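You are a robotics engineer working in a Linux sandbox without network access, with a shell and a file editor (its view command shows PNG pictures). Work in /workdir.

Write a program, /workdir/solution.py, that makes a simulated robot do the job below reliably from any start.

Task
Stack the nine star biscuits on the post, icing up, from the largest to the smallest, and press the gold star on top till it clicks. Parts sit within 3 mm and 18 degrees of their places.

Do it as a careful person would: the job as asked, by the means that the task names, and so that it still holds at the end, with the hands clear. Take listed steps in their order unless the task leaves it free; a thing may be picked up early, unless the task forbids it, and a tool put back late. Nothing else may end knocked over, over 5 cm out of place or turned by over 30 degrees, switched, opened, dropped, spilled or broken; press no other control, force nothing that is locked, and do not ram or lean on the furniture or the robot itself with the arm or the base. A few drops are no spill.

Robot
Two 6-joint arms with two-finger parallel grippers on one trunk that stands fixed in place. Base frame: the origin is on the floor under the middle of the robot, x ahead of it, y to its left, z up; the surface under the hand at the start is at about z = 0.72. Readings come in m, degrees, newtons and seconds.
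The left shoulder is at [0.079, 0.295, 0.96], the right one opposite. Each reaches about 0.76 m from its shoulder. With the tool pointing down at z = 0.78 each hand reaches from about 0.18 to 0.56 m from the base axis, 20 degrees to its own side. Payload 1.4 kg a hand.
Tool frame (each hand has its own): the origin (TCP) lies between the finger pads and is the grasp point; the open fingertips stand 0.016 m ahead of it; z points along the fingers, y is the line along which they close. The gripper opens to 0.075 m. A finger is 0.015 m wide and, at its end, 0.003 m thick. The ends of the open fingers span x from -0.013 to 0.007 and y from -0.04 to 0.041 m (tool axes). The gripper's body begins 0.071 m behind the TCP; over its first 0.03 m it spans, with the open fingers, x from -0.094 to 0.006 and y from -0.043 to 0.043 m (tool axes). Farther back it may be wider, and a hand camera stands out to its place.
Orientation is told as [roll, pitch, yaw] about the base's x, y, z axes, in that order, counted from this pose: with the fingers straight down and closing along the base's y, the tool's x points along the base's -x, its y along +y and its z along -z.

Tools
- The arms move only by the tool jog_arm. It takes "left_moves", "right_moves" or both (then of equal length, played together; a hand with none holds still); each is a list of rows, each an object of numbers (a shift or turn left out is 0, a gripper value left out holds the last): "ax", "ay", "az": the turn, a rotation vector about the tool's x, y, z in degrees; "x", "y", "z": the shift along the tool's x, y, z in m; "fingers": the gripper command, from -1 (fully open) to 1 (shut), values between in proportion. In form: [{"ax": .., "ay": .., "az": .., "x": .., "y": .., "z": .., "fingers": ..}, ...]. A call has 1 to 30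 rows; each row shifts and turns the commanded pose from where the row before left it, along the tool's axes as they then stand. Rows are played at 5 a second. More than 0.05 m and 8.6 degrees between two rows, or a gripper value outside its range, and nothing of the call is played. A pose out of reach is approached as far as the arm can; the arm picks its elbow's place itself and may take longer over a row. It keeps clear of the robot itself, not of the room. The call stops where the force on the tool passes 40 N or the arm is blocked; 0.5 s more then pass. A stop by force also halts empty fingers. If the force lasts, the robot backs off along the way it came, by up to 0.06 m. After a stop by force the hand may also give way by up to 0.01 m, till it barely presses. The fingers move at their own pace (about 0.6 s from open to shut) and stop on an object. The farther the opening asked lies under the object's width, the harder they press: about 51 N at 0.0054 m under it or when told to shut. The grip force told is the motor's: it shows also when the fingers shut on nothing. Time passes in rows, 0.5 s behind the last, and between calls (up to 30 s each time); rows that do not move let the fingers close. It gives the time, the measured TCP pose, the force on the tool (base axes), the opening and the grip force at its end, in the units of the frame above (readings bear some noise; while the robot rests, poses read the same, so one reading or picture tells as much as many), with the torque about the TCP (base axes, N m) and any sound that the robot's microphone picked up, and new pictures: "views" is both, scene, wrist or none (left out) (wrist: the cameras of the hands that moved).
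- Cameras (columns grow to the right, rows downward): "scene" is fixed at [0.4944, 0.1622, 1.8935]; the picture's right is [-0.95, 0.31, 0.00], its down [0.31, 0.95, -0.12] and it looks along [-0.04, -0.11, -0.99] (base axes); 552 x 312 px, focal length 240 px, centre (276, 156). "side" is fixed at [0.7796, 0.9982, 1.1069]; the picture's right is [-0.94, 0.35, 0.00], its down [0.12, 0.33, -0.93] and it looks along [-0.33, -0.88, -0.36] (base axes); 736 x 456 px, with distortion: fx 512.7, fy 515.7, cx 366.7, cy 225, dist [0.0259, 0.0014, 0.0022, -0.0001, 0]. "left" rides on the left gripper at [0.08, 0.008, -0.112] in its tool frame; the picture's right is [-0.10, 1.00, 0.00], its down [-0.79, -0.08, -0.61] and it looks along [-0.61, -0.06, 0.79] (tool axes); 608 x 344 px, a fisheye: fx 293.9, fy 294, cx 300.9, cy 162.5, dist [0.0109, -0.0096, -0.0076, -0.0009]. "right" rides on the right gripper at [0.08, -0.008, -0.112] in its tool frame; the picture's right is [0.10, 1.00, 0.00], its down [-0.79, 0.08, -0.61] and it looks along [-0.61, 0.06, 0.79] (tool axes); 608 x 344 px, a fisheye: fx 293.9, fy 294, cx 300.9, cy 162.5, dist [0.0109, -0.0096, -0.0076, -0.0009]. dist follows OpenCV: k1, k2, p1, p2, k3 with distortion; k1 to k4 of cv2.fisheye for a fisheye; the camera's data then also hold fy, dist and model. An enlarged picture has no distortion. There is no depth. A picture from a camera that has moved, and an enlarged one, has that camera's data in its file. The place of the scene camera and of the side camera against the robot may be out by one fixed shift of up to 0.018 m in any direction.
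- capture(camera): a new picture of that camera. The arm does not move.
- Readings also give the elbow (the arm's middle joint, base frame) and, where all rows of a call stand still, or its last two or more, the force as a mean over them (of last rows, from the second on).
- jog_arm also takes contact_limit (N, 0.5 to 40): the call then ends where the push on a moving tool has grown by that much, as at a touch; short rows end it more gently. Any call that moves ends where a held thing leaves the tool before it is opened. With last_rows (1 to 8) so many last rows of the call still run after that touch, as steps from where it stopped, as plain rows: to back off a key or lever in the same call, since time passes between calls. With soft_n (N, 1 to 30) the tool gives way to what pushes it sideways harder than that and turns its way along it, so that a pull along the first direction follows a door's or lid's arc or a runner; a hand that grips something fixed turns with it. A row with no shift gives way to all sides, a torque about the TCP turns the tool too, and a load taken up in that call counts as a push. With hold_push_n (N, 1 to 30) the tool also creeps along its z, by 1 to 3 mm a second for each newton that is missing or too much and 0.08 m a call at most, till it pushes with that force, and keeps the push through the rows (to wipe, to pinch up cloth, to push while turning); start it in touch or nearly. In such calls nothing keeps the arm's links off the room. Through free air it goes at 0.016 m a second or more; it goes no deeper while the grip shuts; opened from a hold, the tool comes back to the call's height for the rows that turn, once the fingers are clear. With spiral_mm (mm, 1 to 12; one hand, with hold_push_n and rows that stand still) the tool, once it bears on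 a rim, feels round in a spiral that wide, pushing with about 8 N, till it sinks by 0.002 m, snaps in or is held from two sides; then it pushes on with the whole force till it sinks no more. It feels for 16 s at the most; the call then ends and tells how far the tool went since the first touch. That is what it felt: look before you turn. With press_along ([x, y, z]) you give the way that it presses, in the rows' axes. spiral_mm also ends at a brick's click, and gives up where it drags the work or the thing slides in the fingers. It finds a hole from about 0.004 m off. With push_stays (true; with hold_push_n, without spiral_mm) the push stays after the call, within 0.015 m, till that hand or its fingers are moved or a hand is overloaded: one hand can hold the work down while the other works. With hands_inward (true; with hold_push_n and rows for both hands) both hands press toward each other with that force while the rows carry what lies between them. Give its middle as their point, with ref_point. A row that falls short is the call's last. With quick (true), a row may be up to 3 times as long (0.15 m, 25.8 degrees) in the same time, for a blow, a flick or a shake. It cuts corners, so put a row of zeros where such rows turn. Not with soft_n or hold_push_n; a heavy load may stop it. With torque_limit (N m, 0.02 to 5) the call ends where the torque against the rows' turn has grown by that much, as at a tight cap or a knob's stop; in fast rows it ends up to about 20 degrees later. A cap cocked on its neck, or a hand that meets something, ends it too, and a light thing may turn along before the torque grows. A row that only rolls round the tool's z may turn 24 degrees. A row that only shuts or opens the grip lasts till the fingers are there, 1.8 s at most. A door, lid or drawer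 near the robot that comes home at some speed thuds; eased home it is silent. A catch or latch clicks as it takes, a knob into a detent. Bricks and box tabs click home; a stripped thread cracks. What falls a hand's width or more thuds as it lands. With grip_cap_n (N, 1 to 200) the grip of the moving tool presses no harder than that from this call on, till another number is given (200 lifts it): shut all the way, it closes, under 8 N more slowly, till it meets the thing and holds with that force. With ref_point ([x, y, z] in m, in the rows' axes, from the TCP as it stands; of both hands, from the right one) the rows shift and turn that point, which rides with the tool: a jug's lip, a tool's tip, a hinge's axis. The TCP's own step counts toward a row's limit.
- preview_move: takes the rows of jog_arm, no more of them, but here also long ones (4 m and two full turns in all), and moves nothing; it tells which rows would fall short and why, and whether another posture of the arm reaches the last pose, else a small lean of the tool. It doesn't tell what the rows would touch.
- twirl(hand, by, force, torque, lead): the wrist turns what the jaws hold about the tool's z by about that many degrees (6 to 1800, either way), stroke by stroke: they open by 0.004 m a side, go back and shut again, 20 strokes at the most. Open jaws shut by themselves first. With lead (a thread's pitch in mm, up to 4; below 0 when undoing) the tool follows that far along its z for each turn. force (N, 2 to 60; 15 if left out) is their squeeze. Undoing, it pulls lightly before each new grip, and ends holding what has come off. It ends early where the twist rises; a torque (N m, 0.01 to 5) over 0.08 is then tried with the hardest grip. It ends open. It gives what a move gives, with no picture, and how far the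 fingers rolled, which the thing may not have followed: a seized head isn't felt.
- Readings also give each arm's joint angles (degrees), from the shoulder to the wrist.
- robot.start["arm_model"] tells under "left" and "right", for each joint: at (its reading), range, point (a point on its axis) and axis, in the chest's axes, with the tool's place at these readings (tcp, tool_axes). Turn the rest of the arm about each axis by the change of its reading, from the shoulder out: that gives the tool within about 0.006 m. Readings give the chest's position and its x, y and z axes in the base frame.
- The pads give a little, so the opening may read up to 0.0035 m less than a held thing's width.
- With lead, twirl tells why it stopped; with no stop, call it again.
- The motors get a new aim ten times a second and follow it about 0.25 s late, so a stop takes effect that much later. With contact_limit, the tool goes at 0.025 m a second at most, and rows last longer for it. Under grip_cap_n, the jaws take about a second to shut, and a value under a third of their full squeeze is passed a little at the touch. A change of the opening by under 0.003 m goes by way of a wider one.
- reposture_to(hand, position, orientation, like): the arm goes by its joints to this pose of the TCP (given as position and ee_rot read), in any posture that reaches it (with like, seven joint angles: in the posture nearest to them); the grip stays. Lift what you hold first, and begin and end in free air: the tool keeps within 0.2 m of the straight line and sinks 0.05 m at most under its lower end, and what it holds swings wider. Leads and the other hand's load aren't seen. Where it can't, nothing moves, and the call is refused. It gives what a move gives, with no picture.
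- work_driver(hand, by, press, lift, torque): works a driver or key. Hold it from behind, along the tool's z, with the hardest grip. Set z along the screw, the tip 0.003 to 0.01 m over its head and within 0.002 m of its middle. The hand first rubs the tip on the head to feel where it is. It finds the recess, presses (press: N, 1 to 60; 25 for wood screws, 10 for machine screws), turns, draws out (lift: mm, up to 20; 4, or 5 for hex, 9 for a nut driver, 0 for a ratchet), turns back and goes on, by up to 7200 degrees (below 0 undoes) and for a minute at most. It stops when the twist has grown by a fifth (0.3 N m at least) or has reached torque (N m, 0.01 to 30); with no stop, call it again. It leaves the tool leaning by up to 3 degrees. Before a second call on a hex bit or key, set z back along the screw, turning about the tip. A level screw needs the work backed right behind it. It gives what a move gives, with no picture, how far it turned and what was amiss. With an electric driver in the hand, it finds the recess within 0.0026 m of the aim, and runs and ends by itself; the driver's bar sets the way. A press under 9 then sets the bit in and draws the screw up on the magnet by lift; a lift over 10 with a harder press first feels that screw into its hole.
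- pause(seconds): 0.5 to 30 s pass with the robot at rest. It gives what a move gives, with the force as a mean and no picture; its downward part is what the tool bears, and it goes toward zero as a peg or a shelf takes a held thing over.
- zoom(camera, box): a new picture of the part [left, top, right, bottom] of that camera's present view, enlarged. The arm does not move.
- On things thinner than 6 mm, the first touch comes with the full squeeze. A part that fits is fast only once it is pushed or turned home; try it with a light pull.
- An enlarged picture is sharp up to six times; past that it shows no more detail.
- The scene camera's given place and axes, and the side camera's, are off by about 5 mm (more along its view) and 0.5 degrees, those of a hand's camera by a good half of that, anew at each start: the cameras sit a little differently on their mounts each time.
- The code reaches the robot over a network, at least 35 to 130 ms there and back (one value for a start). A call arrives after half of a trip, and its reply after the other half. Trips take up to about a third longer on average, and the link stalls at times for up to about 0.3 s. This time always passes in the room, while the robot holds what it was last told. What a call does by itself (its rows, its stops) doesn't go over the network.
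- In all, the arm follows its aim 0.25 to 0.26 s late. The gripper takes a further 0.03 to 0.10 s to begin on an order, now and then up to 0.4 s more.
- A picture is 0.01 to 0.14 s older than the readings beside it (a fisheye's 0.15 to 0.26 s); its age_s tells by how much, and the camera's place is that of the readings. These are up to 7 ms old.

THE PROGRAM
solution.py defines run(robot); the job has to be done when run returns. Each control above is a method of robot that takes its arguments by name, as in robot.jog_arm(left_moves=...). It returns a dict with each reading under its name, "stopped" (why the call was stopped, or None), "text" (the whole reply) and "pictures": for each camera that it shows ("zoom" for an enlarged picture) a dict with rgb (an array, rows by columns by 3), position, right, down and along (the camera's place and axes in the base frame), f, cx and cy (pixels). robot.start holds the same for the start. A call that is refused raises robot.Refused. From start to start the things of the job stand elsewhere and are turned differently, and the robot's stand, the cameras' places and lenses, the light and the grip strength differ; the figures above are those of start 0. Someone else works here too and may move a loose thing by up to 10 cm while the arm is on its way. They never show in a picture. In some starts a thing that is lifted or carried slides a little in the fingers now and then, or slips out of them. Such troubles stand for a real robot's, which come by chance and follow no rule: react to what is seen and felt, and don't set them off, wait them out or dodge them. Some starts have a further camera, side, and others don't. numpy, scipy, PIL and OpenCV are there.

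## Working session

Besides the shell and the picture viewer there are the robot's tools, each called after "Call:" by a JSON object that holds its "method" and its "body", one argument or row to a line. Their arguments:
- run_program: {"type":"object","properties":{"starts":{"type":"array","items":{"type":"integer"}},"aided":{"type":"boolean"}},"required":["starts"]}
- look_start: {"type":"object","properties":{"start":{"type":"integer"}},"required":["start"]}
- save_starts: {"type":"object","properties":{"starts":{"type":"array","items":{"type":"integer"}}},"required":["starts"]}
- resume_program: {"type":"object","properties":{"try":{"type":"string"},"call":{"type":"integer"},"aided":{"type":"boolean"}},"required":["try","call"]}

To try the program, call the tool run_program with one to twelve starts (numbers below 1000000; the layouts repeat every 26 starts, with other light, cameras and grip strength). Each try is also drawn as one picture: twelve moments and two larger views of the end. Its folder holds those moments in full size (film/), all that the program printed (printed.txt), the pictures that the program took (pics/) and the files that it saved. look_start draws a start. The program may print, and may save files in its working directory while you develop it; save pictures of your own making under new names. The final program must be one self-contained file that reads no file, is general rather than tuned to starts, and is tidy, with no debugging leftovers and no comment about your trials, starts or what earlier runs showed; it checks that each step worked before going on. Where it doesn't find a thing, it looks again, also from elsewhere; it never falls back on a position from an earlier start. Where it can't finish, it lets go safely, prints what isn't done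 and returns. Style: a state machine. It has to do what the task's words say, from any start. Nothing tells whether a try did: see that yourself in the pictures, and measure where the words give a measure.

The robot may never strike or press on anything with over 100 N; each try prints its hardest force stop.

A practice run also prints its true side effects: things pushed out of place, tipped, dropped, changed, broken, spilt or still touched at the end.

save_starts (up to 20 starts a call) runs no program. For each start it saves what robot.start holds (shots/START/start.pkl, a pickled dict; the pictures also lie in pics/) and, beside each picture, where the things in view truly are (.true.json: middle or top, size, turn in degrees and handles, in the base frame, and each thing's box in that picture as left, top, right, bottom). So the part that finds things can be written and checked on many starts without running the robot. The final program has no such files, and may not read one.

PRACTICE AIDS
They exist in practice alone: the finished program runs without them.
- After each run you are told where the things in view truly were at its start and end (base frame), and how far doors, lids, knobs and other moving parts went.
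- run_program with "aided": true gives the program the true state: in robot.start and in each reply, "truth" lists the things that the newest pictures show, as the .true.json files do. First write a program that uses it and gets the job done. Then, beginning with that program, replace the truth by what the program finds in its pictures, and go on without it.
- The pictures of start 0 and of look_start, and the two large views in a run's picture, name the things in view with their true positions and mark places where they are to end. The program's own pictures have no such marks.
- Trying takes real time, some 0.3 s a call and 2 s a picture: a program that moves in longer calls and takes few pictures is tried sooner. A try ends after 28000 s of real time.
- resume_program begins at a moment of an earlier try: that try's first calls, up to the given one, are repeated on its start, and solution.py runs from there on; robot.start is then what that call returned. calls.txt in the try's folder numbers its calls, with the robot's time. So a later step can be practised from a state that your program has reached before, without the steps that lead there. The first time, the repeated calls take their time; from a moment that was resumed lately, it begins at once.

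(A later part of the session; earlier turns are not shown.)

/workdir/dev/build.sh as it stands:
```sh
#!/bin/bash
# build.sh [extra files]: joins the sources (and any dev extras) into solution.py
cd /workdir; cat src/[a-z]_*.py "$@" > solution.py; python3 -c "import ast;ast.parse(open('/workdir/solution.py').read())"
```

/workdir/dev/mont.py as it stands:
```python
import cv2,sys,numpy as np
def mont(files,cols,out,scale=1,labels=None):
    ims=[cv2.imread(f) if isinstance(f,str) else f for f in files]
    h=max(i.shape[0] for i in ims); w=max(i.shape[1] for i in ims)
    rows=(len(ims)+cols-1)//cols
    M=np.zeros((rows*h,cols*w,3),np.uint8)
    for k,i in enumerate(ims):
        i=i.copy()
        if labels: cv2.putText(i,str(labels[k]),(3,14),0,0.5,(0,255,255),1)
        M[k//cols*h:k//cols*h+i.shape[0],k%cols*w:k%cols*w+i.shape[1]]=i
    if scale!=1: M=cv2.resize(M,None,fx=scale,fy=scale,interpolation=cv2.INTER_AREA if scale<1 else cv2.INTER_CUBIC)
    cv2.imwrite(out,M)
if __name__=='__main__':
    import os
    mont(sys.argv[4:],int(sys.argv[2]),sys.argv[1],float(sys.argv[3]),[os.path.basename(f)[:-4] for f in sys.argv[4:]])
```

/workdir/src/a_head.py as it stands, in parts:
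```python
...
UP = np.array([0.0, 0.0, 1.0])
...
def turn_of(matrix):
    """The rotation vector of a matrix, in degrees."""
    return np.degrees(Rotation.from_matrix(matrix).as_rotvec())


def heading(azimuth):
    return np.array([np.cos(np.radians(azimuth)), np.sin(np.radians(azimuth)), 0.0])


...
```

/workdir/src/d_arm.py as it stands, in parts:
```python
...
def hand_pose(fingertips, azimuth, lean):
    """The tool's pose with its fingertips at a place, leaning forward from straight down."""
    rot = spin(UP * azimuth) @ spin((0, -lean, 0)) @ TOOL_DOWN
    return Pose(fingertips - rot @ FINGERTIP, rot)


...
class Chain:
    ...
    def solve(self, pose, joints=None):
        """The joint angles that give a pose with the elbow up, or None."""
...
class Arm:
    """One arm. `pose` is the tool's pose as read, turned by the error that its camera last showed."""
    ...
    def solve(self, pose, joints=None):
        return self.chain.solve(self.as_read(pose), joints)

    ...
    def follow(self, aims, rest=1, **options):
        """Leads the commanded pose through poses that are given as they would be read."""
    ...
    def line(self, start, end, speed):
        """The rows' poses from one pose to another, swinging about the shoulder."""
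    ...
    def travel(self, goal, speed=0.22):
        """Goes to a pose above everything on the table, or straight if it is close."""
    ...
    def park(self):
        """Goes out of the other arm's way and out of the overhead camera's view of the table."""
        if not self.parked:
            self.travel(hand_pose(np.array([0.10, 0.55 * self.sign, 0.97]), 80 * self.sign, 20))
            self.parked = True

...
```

Call:
{"method": "run_program", "body": {
  "starts": [1,7,2,19]
}}

```text
start 1: the program ran to its end; ended at 61 s after 38 calls; force stops 0; side effects: none; picture: runs/020_start1/film.png
truly, at the start (base frame, m): iced star biscuit middle [0.557, -0.151, 0.73], turned -72.0 degrees; iced star biscuit middle [0.325, 0.44, 0.73], turned -9.0 degrees; iced star biscuit middle [0.482, 0.269, 0.73], turned -49.0 degrees; iced star biscuit middle [0.561, -0.319, 0.73], turned 8.0 degrees; iced star biscuit middle [0.239, -0.338, 0.726], turned 147.0 degrees; iced star biscuit middle [0.359, 0.312, 0.73], turned -45.0 degrees; iced star biscuit middle [0.446, 0.391, 0.73], turned -42.0 degrees; iced star biscuit middle [0.456, -0.241, 0.73], turned -69.0 degrees; iced star biscuit middle [0.567, -0.015, 0.726], turned 95.0 degrees; gold star finial middle [0.723, -0.191, 0.743], turned -172.0 degrees; baking sheet middle [0.406, 0.344, 0.724], turned -68.0 degrees; biscuit tree stand middle [0.47, 0.03, 0.79], turned -90.0 degrees; baking sheet middle [0.518, -0.265, 0.724], turned -91.0 degrees
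truly, at the end (base frame, m): iced star biscuit middle [0.557, -0.151, 0.73], turned -72.0 degrees; iced star biscuit middle [0.325, 0.44, 0.73], turned -9.0 degrees; iced star biscuit middle [0.482, 0.269, 0.73], turned -49.0 degrees; iced star biscuit middle [0.561, -0.319, 0.73], turned 8.0 degrees; iced star biscuit middle [0.239, -0.338, 0.726], turned 147.0 degrees; iced star biscuit middle [0.359, 0.312, 0.73], turned -45.0 degrees; iced star biscuit middle [0.446, 0.391, 0.73], turned -42.0 degrees; iced star biscuit middle [0.456, -0.241, 0.73], turned -69.0 degrees; iced star biscuit middle [0.567, -0.015, 0.726], turned 95.0 degrees; gold star finial middle [0.723, -0.191, 0.743], turned -172.0 degrees; baking sheet middle [0.518, -0.265, 0.724], turned -91.0 degrees; biscuit tree stand middle [0.47, 0.03, 0.79], turned -90.0 degrees; baking sheet middle [0.406, 0.344, 0.724], turned -68.0 degrees
0s prepare k=0 left az=0 lean=0.0 open=75.0 calls=0
   calibrate left True [ 2.2 -1.8 -3.9]
   calibrate right True [ 2.6 -0.6 -4.1]
15s survey k=0 left az=0 lean=0.0 open=75.0 calls=6
   stand [473.   16.8 720. ] ranks [0.03, 1.12, 2.11, 3.12, 4.12, 5.1, 5.98, 6.86, 7.79] bare [(794, 0.87, [0.71, -0.2])]
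15s inspect k=0 None az=0 lean=0.0 open=0.0 calls=14
   [0] stand [0.88, 0.89] 251 [-3.8  3.9 16.6] [-1.7 -3.4 -0. ]
   [1] yaw [0.84] 336 31.014347533511774
22s choose_star k=0 left az=0 lean=0.0 open=75.0 calls=17
   [2] star [0.2] 43 None
choose_star: the gold star does not stand where it was seen
35s survey k=0 right az=0 lean=0.0 open=55.0 calls=21
   stand [466.3  22.3 730.5] ranks [0.03, 1.11, 2.1, 3.13, 4.13, 5.09, 5.99, 6.86, 7.79] bare [(797, 0.86, [0.71, -0.2])]
42s inspect k=0 None az=0 lean=0.0 open=0.0 calls=31
   [3] stand [0.89, 0.97] 253 [0.  0.8 0.6] [-0.3 -0.   0. ]
   [4] yaw [0.85] 338 31.169918404273297
48s choose_star k=0 left az=0 lean=0.0 open=75.0 calls=34
   [5] star [0.2] 40 None
choose_star: the gold star does not stand where it was seen
end 60.9 38

start 7: the program ran to its end; ended at 98 s after 67 calls; force stops 0; side effects: none; picture: runs/020_start7/film.png
truly, at the start (base frame, m): iced star biscuit middle [0.429, -0.07, 0.73], turned -72.0 degrees; iced star biscuit middle [0.483, 0.514, 0.73], turned -30.0 degrees; iced star biscuit middle [0.567, 0.298, 0.73], turned -70.0 degrees; iced star biscuit middle [0.437, -0.223, 0.73], turned -44.0 degrees; iced star biscuit middle [0.335, -0.313, 0.73], turned -39.0 degrees; iced star biscuit middle [0.468, 0.383, 0.73], turned -66.0 degrees; iced star biscuit middle [0.358, 0.307, 0.726], turned 98.0 degrees; iced star biscuit middle [0.599, 0.06, 0.726], turned 55.0 degrees; iced star biscuit middle [0.644, 0.151, 0.726], turned -32.0 degrees; gold star finial middle [0.661, -0.244, 0.743], turned 75.0 degrees; baking sheet middle [0.523, 0.396, 0.724], turned -89.0 degrees; baking sheet middle [0.39, -0.184, 0.724], turned -92.0 degrees; peppermint stick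 middle [0.39, 0.955, 0.754], turned 0.0 degrees; wooden rest middle [0.39, 0.955, 0.747], turned 0.0 degrees
truly, at the end (base frame, m): iced star biscuit middle [0.429, -0.07, 0.73], turned -72.0 degrees; iced star biscuit middle [0.483, 0.514, 0.73], turned -30.0 degrees; iced star biscuit middle [0.567, 0.298, 0.73], turned -70.0 degrees; iced star biscuit middle [0.437, -0.223, 0.73], turned -44.0 degrees; iced star biscuit middle [0.335, -0.313, 0.73], turned -39.0 degrees; iced star biscuit middle [0.468, 0.383, 0.73], turned -66.0 degrees; iced star biscuit middle [0.358, 0.307, 0.726], turned 98.0 degrees; iced star biscuit middle [0.599, 0.06, 0.726], turned 55.0 degrees; iced star biscuit middle [0.644, 0.151, 0.726], turned -32.0 degrees; gold star finial middle [0.658, -0.24, 0.743], turned 68.0 degrees; baking sheet middle [0.39, -0.184, 0.724], turned -92.0 degrees; biscuit tree stand middle [0.47, 0.08, 0.79], turned -90.0 degrees
0s prepare k=0 left az=0 lean=0.0 open=75.1 calls=0
   calibrate left True [-0.3 -1.1  1.1]
   calibrate right True [-3.6  2.9  6.7]
16s survey k=0 left az=0 lean=0.0 open=75.1 calls=6
   stand [473.  77. 720.] ranks [-0.15, 0.9, 1.9, 2.86, 3.94, 4.93, 5.89, 6.8, 7.71] bare [(855, 0.91, [0.67, -0.25])]
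16s inspect k=0 None az=0 lean=0.0 open=0.0 calls=16
   [0] stand [0.84, 0.89] 216 [-1.4  2.7  3.3] [ 2.8 -1.9 -0. ]
   [1] yaw [0.96] 403 28.348143668364465
22s choose_star k=0 left az=0 lean=0.0 open=75.1 calls=19
   [2] star [0.99] 222 [-0.9 12.4  2.2] [ 2.2 -3.3 71.5]
35s approach_star k=0 right az=0 lean=0.0 open=55.1 calls=23
   [3] star [0.97] 202 [-5.8 -3.2 -0.1] [-0.8  2.1  0.2]
43s pick_star k=0 right az=57 lean=40 open=55.1 calls=26
   [4] star [0.96] 209 [-1.1  2.3  0.5] [-0.2  0.2  0.1]
   settle left [ 4.3 -0.1  9.3]
pick_star: the fingers did not take the gold star flat
54s survey k=0 right az=57 lean=40 open=55.1 calls=36
   stand [469.7  76.7 722.8] ranks [-0.14, 0.9, 1.9, 2.86, 3.94, 4.94, 5.89, 6.8, 7.71] bare [(850, 0.91, [0.67, -0.25])]
60s inspect k=0 None az=57 lean=40 open=0.0 calls=47
   [5] stand [0.88, 1.0] 247 [ 0.3  0.2 -0.6] [-0.1 -0.2  0. ]
   [6] yaw [0.93] 386 24.837142440072014
67s choose_star k=0 left az=57 lean=40 open=75.1 calls=50
   [7] star [0.99] 221 [1.1 7.8 2.3] [-0.5 -2.5 70.9]
80s approach_star k=0 right az=57 lean=40 open=55.1 calls=54
   [8] star [0.97] 201 [-6.1 -1.9 -0.3] [-0.8  2.1  0.3]
87s pick_star k=0 right az=56 lean=40 open=55.1 calls=57
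   [9] star [0.96] 208 [-1.2  1.7  0.5] [-0.2  0.1 -0. ]
   settle left [ 2.5 -0.4  7. ]
pick_star: the fingers did not take the gold star flat
end 98.1 67

start 2: the program ran to its end; ended at 63 s after 46 calls; force stops 1, the hardest at 40 N; side effects: none; picture: runs/020_start2/film.png
truly, at the start (base frame, m): iced star biscuit middle [0.673, -0.073, 0.726], turned -47.0 degrees; iced star biscuit middle [0.545, 0.36, 0.73], turned -32.0 degrees; iced star biscuit middle [0.548, 0.108, 0.73], turned 163.0 degrees; iced star biscuit middle [0.767, -0.49, 0.726], turned -10.0 degrees; iced star biscuit middle [0.289, -0.311, 0.726], turned -123.0 degrees; iced star biscuit middle [0.319, 0.024, 0.726], turned -96.0 degrees; iced star biscuit middle [0.591, 0.225, 0.73], turned 102.0 degrees; iced star biscuit middle [0.518, -0.222, 0.73], turned -109.0 degrees; iced star biscuit middle [0.399, 0.158, 0.726], turned 34.0 degrees; gold star finial middle [0.535, -0.448, 0.747], turned -31.0 degrees; biscuit tree stand middle [0.52, -0.07, 0.79], turned -90.0 degrees; baking sheet middle [0.582, 0.241, 0.724], turned -91.0 degrees; baking sheet middle [0.594, -0.357, 0.724], turned -83.0 degrees
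truly, at the end (base frame, m): iced star biscuit middle [0.673, -0.073, 0.726], turned -47.0 degrees; iced star biscuit middle [0.545, 0.36, 0.73], turned -32.0 degrees; iced star biscuit middle [0.548, 0.108, 0.73], turned 163.0 degrees; iced star biscuit middle [0.773, -0.49, 0.726], turned -19.0 degrees; iced star biscuit middle [0.289, -0.311, 0.726], turned -123.0 degrees; iced star biscuit middle [0.319, 0.024, 0.726], turned -96.0 degrees; iced star biscuit middle [0.591, 0.225, 0.73], turned 102.0 degrees; iced star biscuit middle [0.519, -0.224, 0.73], turned -110.0 degrees; iced star biscuit middle [0.399, 0.158, 0.726], turned 34.0 degrees; gold star finial middle [0.534, -0.451, 0.747], turned -32.0 degrees; baking sheet middle [0.593, -0.361, 0.724], turned -84.0 degrees; biscuit tree stand middle [0.52, -0.07, 0.79], turned -90.0 degrees
0s prepare k=0 left az=0 lean=0.0 open=75.0 calls=0
   calibrate left True [-3.2  1.   6. ]
   calibrate right True [-0.5 -1.1  8.5]
15s survey k=0 left az=0 lean=0.0 open=75.0 calls=6
   stand [527.2 -53.2 720. ] ranks [0.02, 0.95, 2.03, 3.18, 4.2, 5.07, 5.93, 6.94, 7.8] bare [(543, 0.99, [0.53, -0.44])]
15s inspect k=0 None az=0 lean=0.0 open=0.0 calls=16
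   [0] stand [0.84, 0.87] 240 [-8.4 -0.7 17.3] [ 1.1 -4.5  0. ]
   [1] yaw [0.9] 382 39.170360171412874
   [2] biscuit [0.94] 338 [ 21.  -17.4  19.4] [-5.4 -0.1  2. ]
  at [ 768.  -491.6  750.1] 23 moved [ 20.8 -12.2  16.1] dist 733
top press lean 48
   settle left [-11.9   2.3 -29.2]
   !! None stopped in row 12 (right hand): the force on the tool passed its limit at 40 N (the readings are from after the stop); the commanded pose is now the measured one
  gap [21.3 -4.5 49.4] [ 4.5 -1.  -1.5]
  gap [-0.7  1.3 40.9] [ 4.1 -0.6 -1.6]
   [3] biscuit [0.97] 349 [ 4.4 -0.7  1.3] [-0.1  0.3 -9.9]
  at [ 772.9 -492.3  751.8] 13 moved [ 4.9 -0.6  1.7] dist 738
pinch lean 48 askew 0.0
   settle left [ 3.9 -2.2 11.9]
   settle left [ -9.    2.5 -27.6]
   0.0003 0.0
   0.0003 0.1
   0.0003 0.0
   0.0003 0.1
  dragged 0.0003 [-42.1  10.7  10.7]
   [4] biscuit [0.94] 338 [ 49.  -11.8  -0.1] [ 0.  -0.2  0. ]
  at [ 773.3 -491.4  751.3] 13 moved [ 48.8 -11.8  -0.5] dist 738
end 63.3 46

start 19: the program ran to its end; ended at 60 s after 49 calls; force stops 0; side effects: none; picture: runs/020_start19/film.png
truly, at the start (base frame, m): iced star biscuit middle [0.59, -0.097, 0.73], turned -79.0 degrees; iced star biscuit middle [0.481, 0.474, 0.73], turned -31.0 degrees; iced star biscuit middle [0.563, 0.257, 0.73], turned -71.0 degrees; iced star biscuit middle [0.58, -0.25, 0.73], turned -51.0 degrees; iced star biscuit middle [0.468, -0.327, 0.73], turned -46.0 degrees; iced star biscuit middle [0.237, 0.291, 0.726], turned -44.0 degrees; iced star biscuit middle [0.782, 0.309, 0.726], turned -120.0 degrees; iced star biscuit middle [0.481, -0.211, 0.73], turned 164.0 degrees; iced star biscuit middle [0.477, 0.366, 0.73], turned -178.0 degrees; gold star finial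 middle [0.282, -0.218, 0.743], turned -54.0 degrees; biscuit tree stand middle [0.47, 0.08, 0.79], turned -90.0 degrees; baking sheet middle [0.52, 0.355, 0.724], turned -90.0 degrees; baking sheet middle [0.538, -0.206, 0.724], turned -98.0 degrees; cake pillar middle [0.445, -0.845, 0.794], turned -90.0 degrees
truly, at the end (base frame, m): iced star biscuit middle [0.59, -0.097, 0.73], turned -79.0 degrees; iced star biscuit middle [0.481, 0.474, 0.73], turned -31.0 degrees; iced star biscuit middle [0.526, 0.243, 0.73], turned -38.0 degrees; iced star biscuit middle [0.58, -0.25, 0.73], turned -51.0 degrees; iced star biscuit middle [0.468, -0.327, 0.73], turned -46.0 degrees; iced star biscuit middle [0.237, 0.291, 0.726], turned -44.0 degrees; iced star biscuit middle [0.74, 0.31, 0.726], turned -139.0 degrees; iced star biscuit middle [0.481, -0.211, 0.73], turned 164.0 degrees; iced star biscuit middle [0.477, 0.366, 0.73], turned -178.0 degrees; gold star finial middle [0.282, -0.218, 0.743], turned -54.0 degrees; baking sheet middle [0.52, 0.355, 0.724], turned -90.0 degrees; biscuit tree stand middle [0.47, 0.08, 0.79], turned -90.0 degrees
0s prepare k=0 left az=0 lean=0.0 open=75.1 calls=0
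   calibrate left True [ 0.3 -1.2 -1.8]
   calibrate right True [ 1.2 -0.1  3.3]
15s survey k=0 left az=0 lean=0.0 open=75.1 calls=6
   stand [486.1  81.9 720. ] ranks [-0.09, 0.81, 2.02, 3.09, 4.08, 5.12, 5.9, 6.88, 7.81] bare [(999, 0.87, [0.27, -0.22])]
15s inspect k=0 None az=0 lean=0.0 open=0.0 calls=16
   [0] stand [0.79, 0.9] 173 [-14.9   0.3  -0.4] [0.1 0.7 0. ]
   [1] yaw [0.97] 470 31.16714651781365
   [2] biscuit [0.98] 351 [ 17.  -11.6  -2.4] [-0.5 -0.9  1.4]
  at [785.8 310.5 730.2] 1 moved [ 15.8 -10.9  -3.8] dist 726
top press lean 52
  gap [ 3.6 -0.2  2. ] [ 1.3 -0.5  0.7]
  gap [-13.4  -0.8   1.8] [ 1.6 -0.2  1.3]
   [3] biscuit [0.98] 354 [-0.4 -2.4  0.8] [-0.   0.1 -0.1]
  at [785.5 308.2 731.1] 1 moved [-0.3 -2.4  0.9] dist 725
pinch lean 52 askew 17.565269723815547
   settle left [-0.9  0.2 -1.5]
   0.0357 5.0
   0.0357 5.8
   0.0357 5.3
   0.0357 5.7
  dragged 0.0357 [-48.5  -0.8  -0.8]
   [4] biscuit [0.98] 351 [ 7.   5.3 -0.7] [ -0.   -0.1 -18.1]
  at [742.5 312.  730.3] -17 moved [ 6.9  5.3 -0.7] dist 682
end 59.5 49
```

```bash
cd /workdir/runs; z(){ ls $1/pics/*zoom.png | tail -$2 | head -1; }; python3 ../dev/mont.py ../dev/m.png 4 0.62 020_start1/ov_002.jpg 020_start1/ov_005.jpg 020_start7/ov_002.jpg 020_start7/ov_004.jpg 020_start2/ov_002.jpg $(z 020_start2 6) $(z 020_start2 4) $(z 020_start2 3) $(z 020_start19 6) $(z 020_start19 4) $(z 020_start19 3) $(z 020_start19 2)
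```

```text
(no output)
```

View /workdir/dev/m.png

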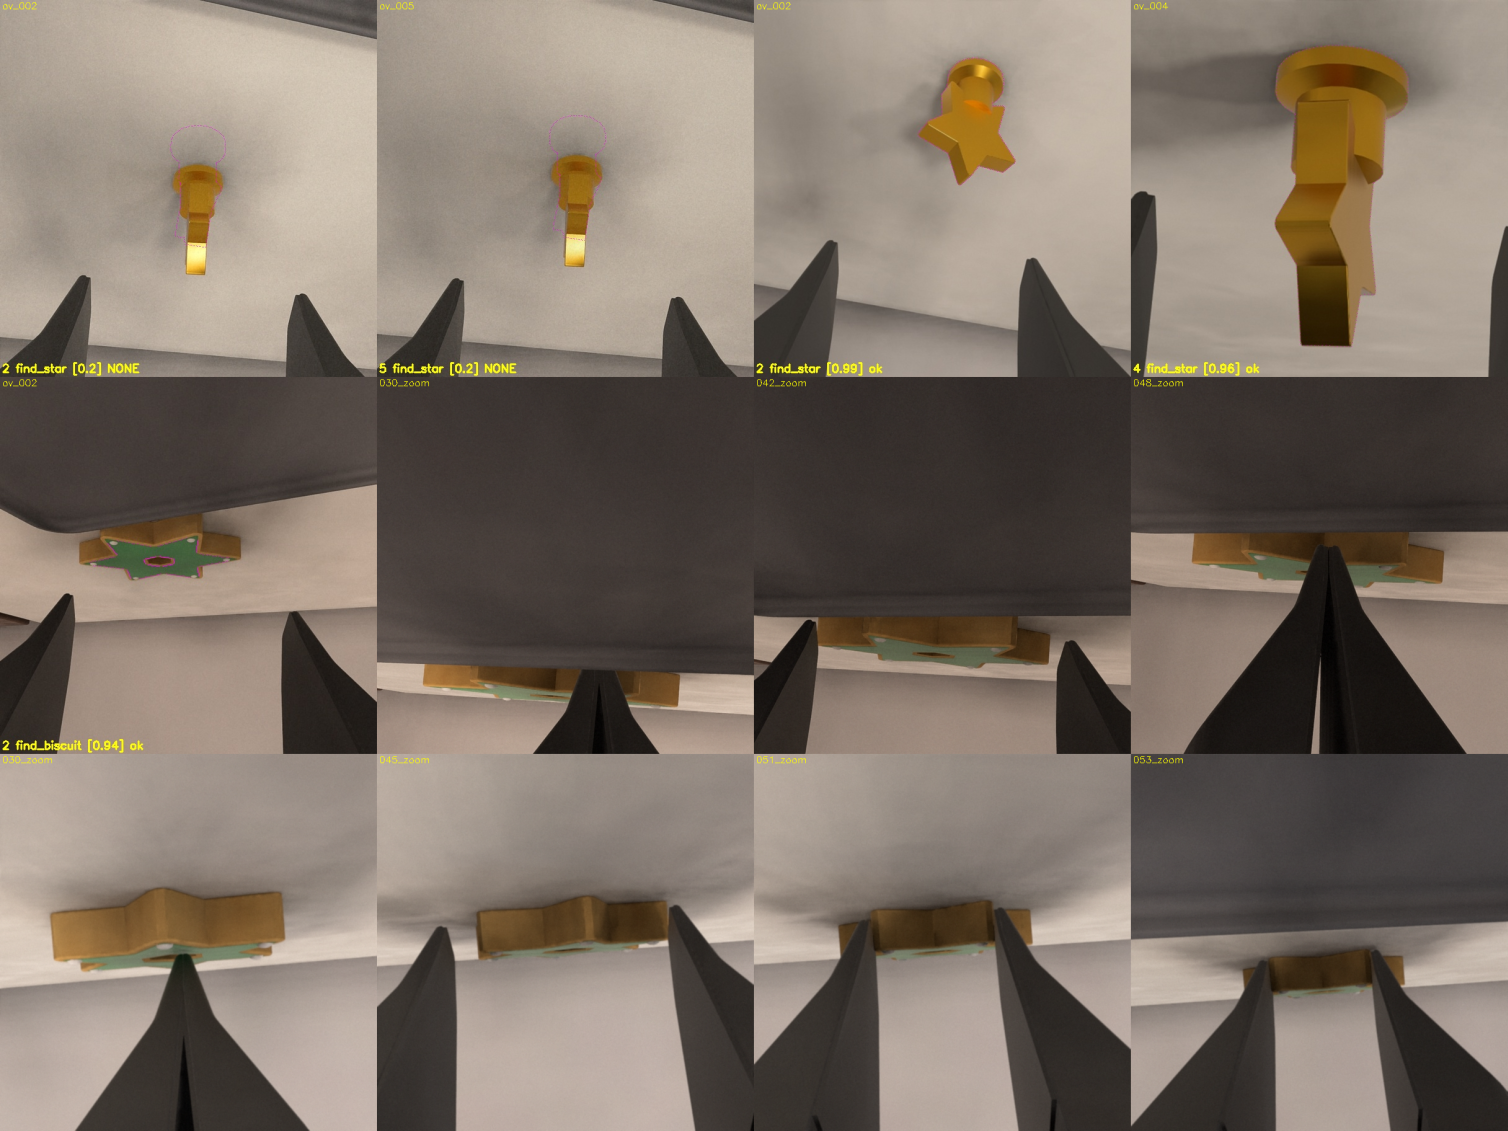

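View /workdir/runs/020_start2/film.png

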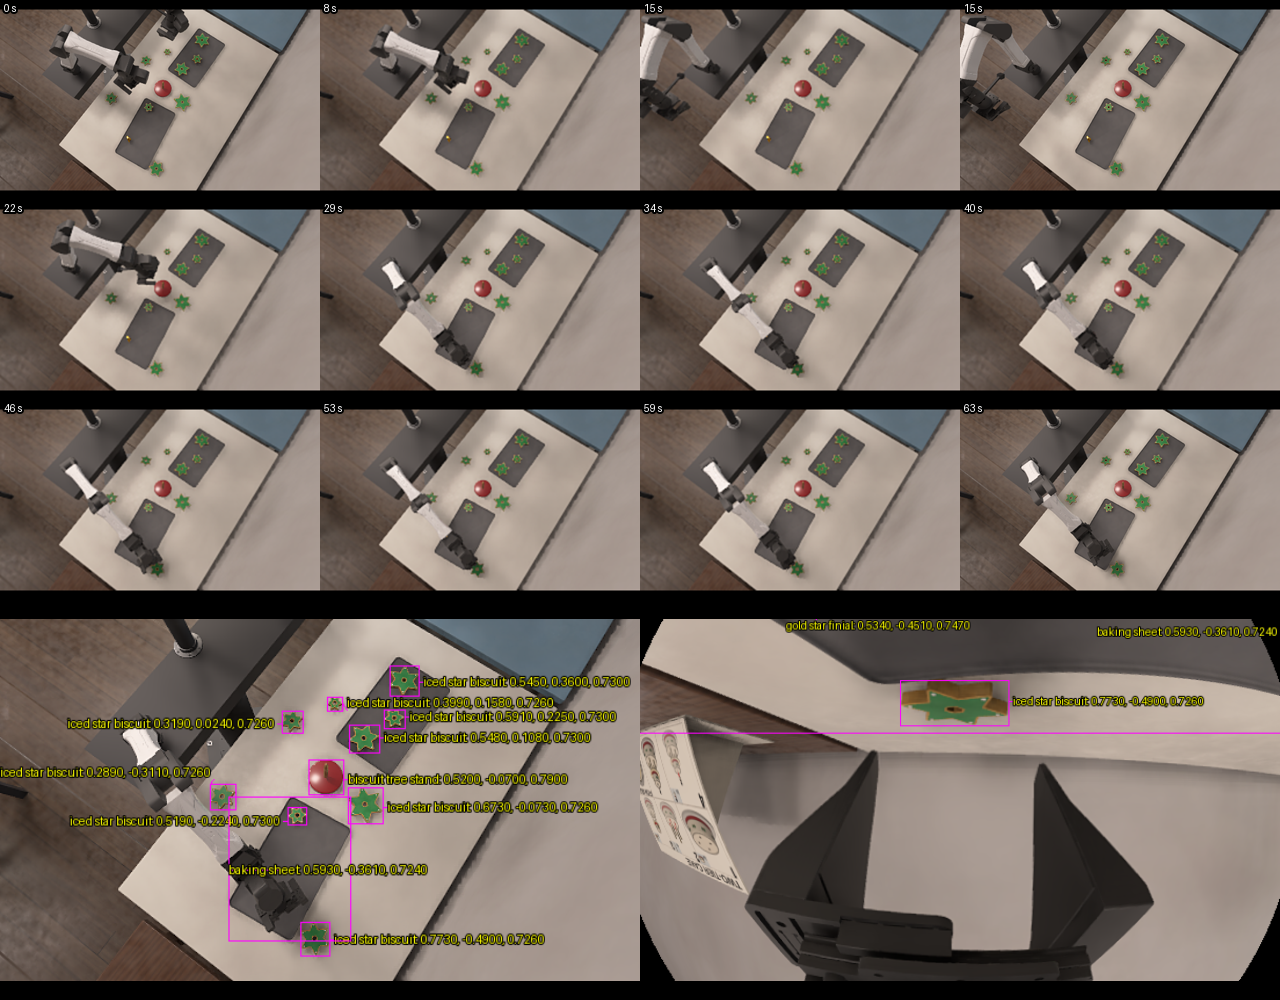

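```bash
cd /workdir; cat > dev/x3.py <<'E'
def run(robot):
    a=Arm(robot,'right');b=Arm(robot,'left');b.park()
    print('straight',a.chain.straight)
    az=-5
    for lean in (40,54):
        a.travel(hand_pose(a.chain.shoulder*[1,1,0]+0.6*heading(az)+UP*0.83,az,lean))
        r0=0.635 if lean==40 else 0.685
        for r in np.arange(r0,r0+0.051,0.007):
            g=hand_pose(a.chain.shoulder*[1,1,0]+r*heading(az)+UP*0.83,az,lean)
            a.follow(a.line(a.aim,g,0.05),2);q=a.solve(g)
            print(lean,round(r,3),'read-aim',(a.reading.p-g.p)*1000,turn_of(a.reading.rot@g.rot.T),'q',a.joints[1:4],'ik',q if q is None else q[1:4],'F',a.force,'|',[l[:150] for l in a.reply['text'].splitlines() if 'reach' in l or 'short' in l][:1])
E
dev/build.sh dev/wrap.py dev/x3.py; grep -h -i -E "cap|broke|force" runs/01[0-6]_start1/printed.txt | head -40 | cut -c1-200
```

```text
left_wrist_force: [0.0, -0.4, -0.2]
left_finger_force: 0.2
right_wrist_force: [-1.3, -0.5, 0.8]
right_finger_force: 0.0
0 tips 40 broke at touch [-25.2  -0.5  -7.3] 0.0482 0.0
0 tips 42 tip [-24.6   0.1  -6. ] -> [-24.7  -2.   -5.8] rear s 13.7 r-rn 8.9 [(0.0, 56.3), 'BROKE']
2 tips 40 tip [-22.1   0.2  -5.5] -> [-15.5   2.5   4.7] rear s -2.3 r-rn -0.5 [(4.3, 50.7), (0.0, 37.7), 'BROKE']
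0 40 tip [-49.8  -0.1 -10.9] -> [-49.1   0.3 -10.5] 62.3>62.0:0.0N(1.2s) 62.0>62.0:0.0N(1.0s) 61.7>62.0:0.2N(1.0s) 61.4>62.0:0.0N(1.0s) 61.1>62.0:0.0N(1.0s) 60.8>62.0:0.3N(1.0s) 60.5>60.8:2.8N(1.7s) 6
3 40 tip [-39.4  -0.  -11.1] -> [-36.3   3.   -8.3] 49.9>49.7:0.2N(1.2s) 49.6>49.7:0.1N(1.0s) 49.3>49.7:0.0N(1.0s) 49.0>49.7:0.1N(1.0s) 48.7>48.5:1.3N(1.5s) 48.4>48.5:1.0N(1.0s) 48.1>48.5:1.8N(5.8s) 4
    31.2>31.7:2.9N(1.0s) 30.9>30.8:0.1N(1.1s) BROKE
2 40 tip [-41.8   0.3 -10.1] -> [-41.3  -0.1  -9.5] 54.0>54.0:0.0N(1.2s) 53.7>54.0:0.1N(1.0s) 53.4>54.0:0.2N(1.0s) 53.1>54.0:0.0N(1.0s) 52.8>53.0:0.0N(1.5s) 52.5>53.0:0.1N(1.0s) 52.2>53.0:0.0N(1.0s) 5
6 40 tip [-27.3   0.4  -9.5] -> [-26.2   2.1  -9.8] 37.5>37.3:0.1N(1.2s) 37.2>37.3:0.0N(1.0s) 36.9>37.3:0.0N(1.0s) 36.6>37.3:0.1N(1.0s) 36.3>36.1:1.3N(1.5s) 36.0>36.1:0.6N(1.0s) 35.7>38.4:0.0N(1.7s) B
8 40 tip [-20.3  -0.6  -9.6] -> [-17.    0.6  -7.7] 29.2>28.9:0.1N(1.2s) 28.9>28.9:0.0N(1.0s) 28.6>28.9:0.1N(1.0s) 28.3>28.9:0.1N(1.0s) 28.0>28.9:0.0N(1.0s) 27.7>28.9:0.1N(1.0s) 27.4>27.7:2.7N(1.5s) 2
```

Call:
{"method": "run_program", "body": {
  "starts": [2],
  "aided": true
}}

```text
start 2: the program ran to its end; ended at 36 s after 19 calls; force stops 5, the hardest at 40 N; side effects: none; picture: runs/021_start2/film.png
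truly, at the start (base frame, m): iced star biscuit middle [0.673, -0.073, 0.726], turned -47.0 degrees; iced star biscuit middle [0.545, 0.36, 0.73], turned -32.0 degrees; iced star biscuit middle [0.548, 0.108, 0.73], turned 163.0 degrees; iced star biscuit middle [0.767, -0.49, 0.726], turned -10.0 degrees; iced star biscuit middle [0.289, -0.311, 0.726], turned -123.0 degrees; iced star biscuit middle [0.319, 0.024, 0.726], turned -96.0 degrees; iced star biscuit middle [0.591, 0.225, 0.73], turned 102.0 degrees; iced star biscuit middle [0.518, -0.222, 0.73], turned -109.0 degrees; iced star biscuit middle [0.399, 0.158, 0.726], turned 34.0 degrees; gold star finial middle [0.535, -0.448, 0.747], turned -31.0 degrees; biscuit tree stand middle [0.52, -0.07, 0.79], turned -90.0 degrees; baking sheet middle [0.582, 0.241, 0.724], turned -91.0 degrees; baking sheet middle [0.594, -0.357, 0.724], turned -83.0 degrees
truly, at the end (base frame, m): iced star biscuit middle [0.673, -0.073, 0.726], turned -47.0 degrees; iced star biscuit middle [0.545, 0.36, 0.73], turned -32.0 degrees; iced star biscuit middle [0.548, 0.108, 0.73], turned 163.0 degrees; iced star biscuit middle [0.767, -0.49, 0.726], turned -9.0 degrees; iced star biscuit middle [0.289, -0.311, 0.726], turned -123.0 degrees; iced star biscuit middle [0.319, 0.024, 0.726], turned -96.0 degrees; iced star biscuit middle [0.591, 0.225, 0.73], turned 102.0 degrees; iced star biscuit middle [0.52, -0.222, 0.73], turned -109.0 degrees; iced star biscuit middle [0.399, 0.158, 0.726], turned 34.0 degrees; gold star finial middle [0.537, -0.449, 0.747], turned -31.0 degrees; baking sheet middle [0.596, -0.357, 0.724], turned -83.0 degrees; biscuit tree stand middle [0.52, -0.07, 0.79], turned -90.0 degrees
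'right hand out of reach, approached as far as the arm can: row 4 (row 4: the arm is stretched; short by 0.008 m and 1.0 degrees)']
   !! None stopped in row 4 (right hand): the force on the tool passed its limit at 40 N (the readings are from after the stop); the commanded pose is now the measured one
40 0.684 read-aim [-96.2   8.7 -96.1] [ 0.  17.4  0.7] q [78.8 29.9 48.6] ik None F [-3.8  0.6  2. ] | ['right hand out of reach, approached as far as the arm can: row 3 (row 3: the arm is stretched; short by 0.006 m and 1.0 degrees)']
54 0.685 read-aim [ 1.   0.5 12.9] [-0.1 -1.5  0.1] q [63.5 51.  10. ] ik [65.3 49.5 11.2] F [-1.1  0.1 -0. ] | []
54 0.692 read-aim [ 2.4  0.3 15.9] [-0.2 -1.9  0.1] q [66.  45.9 12.2] ik [68.1 44.1 13.8] F [-3.3  0.2  0.1] | []
54 0.699 read-aim [ 2.2  0.3 15.8] [-0.2 -1.9  0.1] q [69.  39.9 15.1] ik [71.4 37.5 17.1] F [-3.9  0.5  0. ] | []
54 0.706 read-aim [ 7.6 -0.3 33.5] [-0.4 -4.1  0.1] q [72.5 30.6 18.9] ik [76.  28.2 21.8] F [-4.2  0.5  0.2] | []
   !! None stopped in row 3 (right hand): the force on the tool passed its limit at 40 N (the readings are from after the stop); the commanded pose is now the measured one
54 0.713 read-aim [-34.7   2.5 -73.7] [0.4 9.2 0. ] q [80.7 29.9 24.5] ik None F [-24.    3.1   3.3] | []
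   !! None stopped in row 5 (right hand): the force on the tool passed its limit at 40 N (the readings are from after the stop); the commanded pose is now the measured one
54 0.72 read-aim [-43.7   3.4 -68.3] [-0.4  9.  -0. ] q [78.2 33.8 22.9] ik None F [-4.3 -0.4  2.9] | ['right hand out of reach, approached as far as the arm can: row 5 (row 5: the arm is stretched; short by 0.01 m and 1.0 degrees)']
   !! None stopped in row 5 (right hand): the force on the tool passed its limit at 40 N (the readings are from after the stop); the commanded pose is now the measured one
54 0.727 read-aim [-59.7   6.2 -89.1] [ 0.  12.3  0.2] q [81.5 30.2 26.6] ik None F [ 4.3  0.6 -0.4] | ['right hand out of reach, approached as far as the arm can: row 5 (row 5: the arm is stretched; short by 0.011 m and 1.0 degrees)']
   !! None stopped in row 5 (right hand): the force on the tool passed its limit at 40 N (the readings are from after the stop); the commanded pose is now the measured one
54 0.734 read-aim [-59.8   7.3 -71.3] [-0.2 10.1  0.3] q [79.6 31.2 25.4] ik None F [-6.1 -0.2  1.1] | ['right hand out of reach, approached as far as the arm can: row 4 (row 4: the arm is stretched; short by 0.008 m and 1.0 degrees)']
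```

```bash
cd /workdir; wc -l src/*.py dev/*.py; cat src/a_head.py src/b_parts.py
```

```text
   102 src/a_head.py
    81 src/b_parts.py
   236 src/c_vision.py
   242 src/d_arm.py
   144 src/e_see.py
    97 src/f_table.py
   328 src/g_job.py
    23 dev/base.py
    10 dev/cal.py
    14 dev/cal1.py
    47 dev/cal2.py
    51 dev/cal3.py
    20 dev/e1.py
    53 dev/e10.py
    40 dev/e11.py
    42 dev/e2.py
    54 dev/e3.py
    41 dev/e4.py
    41 dev/e5.py
    10 dev/e6.py
    49 dev/e7.py
    50 dev/e8.py
    47 dev/e9.py
    58 dev/geo1.py
    35 dev/kin.py
    54 dev/lib0.py
    15 dev/mont.py
     6 dev/showlog.py
    12 dev/summ.py
    63 dev/wrap.py
     8 dev/x1.py
    85 dev/x2.py
    11 dev/x3.py
  2169 total
"""Stacks nine star biscuits on the hexagonal post and presses the gold star on top.

The overhead camera finds the parts. Every grasp and every fit is then guided by the hand's own
camera, which fits models of the parts to enlarged pictures, so that the errors of the arm's
readings drop out. `Job` is the state machine. Lengths are in metres, angles in degrees.
"""
import itertools

import cv2
import numpy as np
from scipy import ndimage
from scipy.spatial.transform import Rotation

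UP = np.array([0.0, 0.0, 1.0])
TOOL_DOWN = np.diag([-1.0, 1.0, -1.0])


# ---------------------------------------------------------------- geometry

def spin(vector):
    """The rotation matrix of a rotation vector given in degrees."""
    return cv2.Rodrigues(np.radians(np.asarray(vector, float)))[0]


def turn_of(matrix):
    """The rotation vector of a matrix, in degrees."""
    return np.degrees(Rotation.from_matrix(matrix).as_rotvec())


def heading(azimuth):
    return np.array([np.cos(np.radians(azimuth)), np.sin(np.radians(azimuth)), 0.0])


def azimuth_of(vector):
    return float(np.degrees(np.arctan2(vector[1], vector[0])))


def wrap(angle, period=360.0):
    return (angle + period / 2) % period - period / 2


def length(vector):
    return float(np.linalg.norm(vector))


def levelling(axis):
    """The least rotation that brings an axis upright."""
    normal = np.cross(axis, UP)
    return spin(normal / max(length(normal), 1e-12) * np.degrees(np.arctan2(length(normal), axis[2])))


class Pose:
    """A rigid placement; `a @ b` chains two of them."""

    def __init__(self, p=(0, 0, 0), rot=np.eye(3)):
        self.p, self.rot = np.array(p, float), np.array(rot, float)

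    @staticmethod
    def flat(p, yaw=0.0):
        return Pose(p, spin(UP * yaw))

    def __matmul__(self, other):
        return Pose(self.rot @ other.p + self.p, self.rot @ other.rot)

    def __call__(self, points):
        return np.asarray(points) @ self.rot.T + self.p

    def inverse(self):
        return Pose(-self.rot.T @ self.p, self.rot.T)

    def shifted(self, shift):
        return Pose(self.p + shift, self.rot)

    def toward(self, other, part):
        return Pose(self.p + part * (other.p - self.p), spin(part * turn_of(other.rot @ self.rot.T)) @ self.rot)

    def angle_to(self, other):
        return length(turn_of(other.rot @ self.rot.T))

    @property
    def yaw(self):
        return azimuth_of((levelling(self.rot[:, 2]) @ self.rot)[:, 0])

    @property
    def tilt(self):
        return float(np.degrees(np.arccos(np.clip(self.rot[2, 2], -1, 1))))


def apart(one, other):
    """The level distance between two poses."""
    return length((one.p - other.p)[:2])


def ring(radius, z, count=24, start=0.0):
    angles = np.radians(start) + np.arange(count) * 2 * np.pi / count
    return np.c_[radius * np.cos(angles), radius * np.sin(angles), np.full(count, z)]


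def lathe(profile, count=24):
    """The corners of a convex body of revolution from (radius, height) pairs."""
    return np.vstack([ring(radius, z, count) for radius, z in profile])


# ---------------------------------------------------------------- the parts

TABLE = 0.72
COUNT = 9
THICK = 0.012
ICING_HOLE = 0.0084


def tip_radius(rank):
    """From a biscuit's middle to its tips; rank 0 is the largest."""
    return 0.0579 - 0.00414 * rank


def icing_star(rank):
    """The icing's corners. A biscuit's frame lies in the middle of the icing with x toward a tip."""
    tips, notches = ring(0.05735 - 0.004155 * rank, 0.0, 6), ring(0.03075 - 0.002164 * rank, 0.0, 6, 30)
    return np.stack([tips, notches], axis=1).reshape(-1, 3)


def icing_edges(rank):
    """The straight edges of the icing, clear of the pearls."""
    tips, notches = icing_star(rank)[::2], icing_star(rank)[1::2]
    hole = ring(ICING_HOLE / np.cos(np.pi / 6), 0.0, 6, hole_turn(rank))
    clear = 0.15 + 0.035 * rank
    edges = []
    for i in range(6):
        for start, end, low, high in ((tips[i], notches[i], clear, 0.92), (notches[i - 1], tips[i], 0.08, 1 - clear),
                                      (hole[i], hole[i - 1], 0.12, 0.88)):
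            edges.append((start + low * (end - start), start + high * (end - start)))
    return edges


def hole_turn(rank):
    """The hole's corners point at tips and at notches by turns."""
    return 30.0 * (rank % 2)


def biscuit_shape(rank):
    """A biscuit's six points, each a convex piece."""
    radius = tip_radius(rank)
    notch = (0.56 * radius + 0.001) * heading(30)
    point = np.array([(0, 0), notch[:2], (radius - 0.0005, 0.0013), (radius - 0.0005, -0.0013), notch[:2] * (1, -1)])
    piece = np.vstack([np.c_[point, np.full(5, z)] for z in (0.0, -THICK)])
    return [Pose.flat((0, 0, 0), 60 * i)(piece) for i in range(6)]


# The stand's frame lies on the table with x toward a corner of the post.
BASE_RADIUS, BASE_TOP, POST_RADIUS, POST_SHOULDER, POST_TOP = 0.056, 0.0165, 0.0069, 0.1232, 0.14
BASE_SHAPE = [lathe([(BASE_RADIUS, 0.002), (BASE_RADIUS, 0.0124), (0.0546, 0.0156), (0.0514, 0.017)], 64)]


def post_shape(foot):
    """The part of the post above a height: shaft with taper, and pin."""
    return [np.vstack([ring(POST_RADIUS, min(foot, POST_SHOULDER), 6), ring(POST_RADIUS, POST_SHOULDER, 6), ring(0.0032, 0.13, 6)]),
            lathe([(0.0032, 0.13), (0.0032, 0.138), (0.002, POST_TOP)], 16)]


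def stack_top(count):
    """The height over the table of the stack with so many biscuits on it."""
    return BASE_TOP + count * THICK


def seat(rank):
    """A biscuit's place in the stand's frame."""
    return Pose.flat(UP * stack_top(rank + 1), -hole_turn(rank))


# The gold star's frame lies under its socket with x along the plate.
STAR_MIDDLE, STAR_HEIGHT, STAR_THICK = 0.0258, 0.0456, 0.008


def gold_star_shape():
    pieces = [lathe([(0.011, 0.0), (0.011, 0.0031), (0.0075, 0.0051)], 32), lathe([(0.0075, 0.001), (0.0075, 0.0164)])]
    point = np.array([(0, 0), (0.0062, 0.0086), (0.0006, 0.0198), (-0.0006, 0.0198), (-0.0062, 0.0086)])
    piece = np.vstack([np.c_[point[:, 0], np.full(5, y), point[:, 1]] for y in (-STAR_THICK / 2, STAR_THICK / 2)])
    return pieces + [Pose(UP * STAR_MIDDLE, spin((0, 72 * i, 0)))(piece) for i in range(5)]


STAR_SHAPE = gold_star_shape()
```

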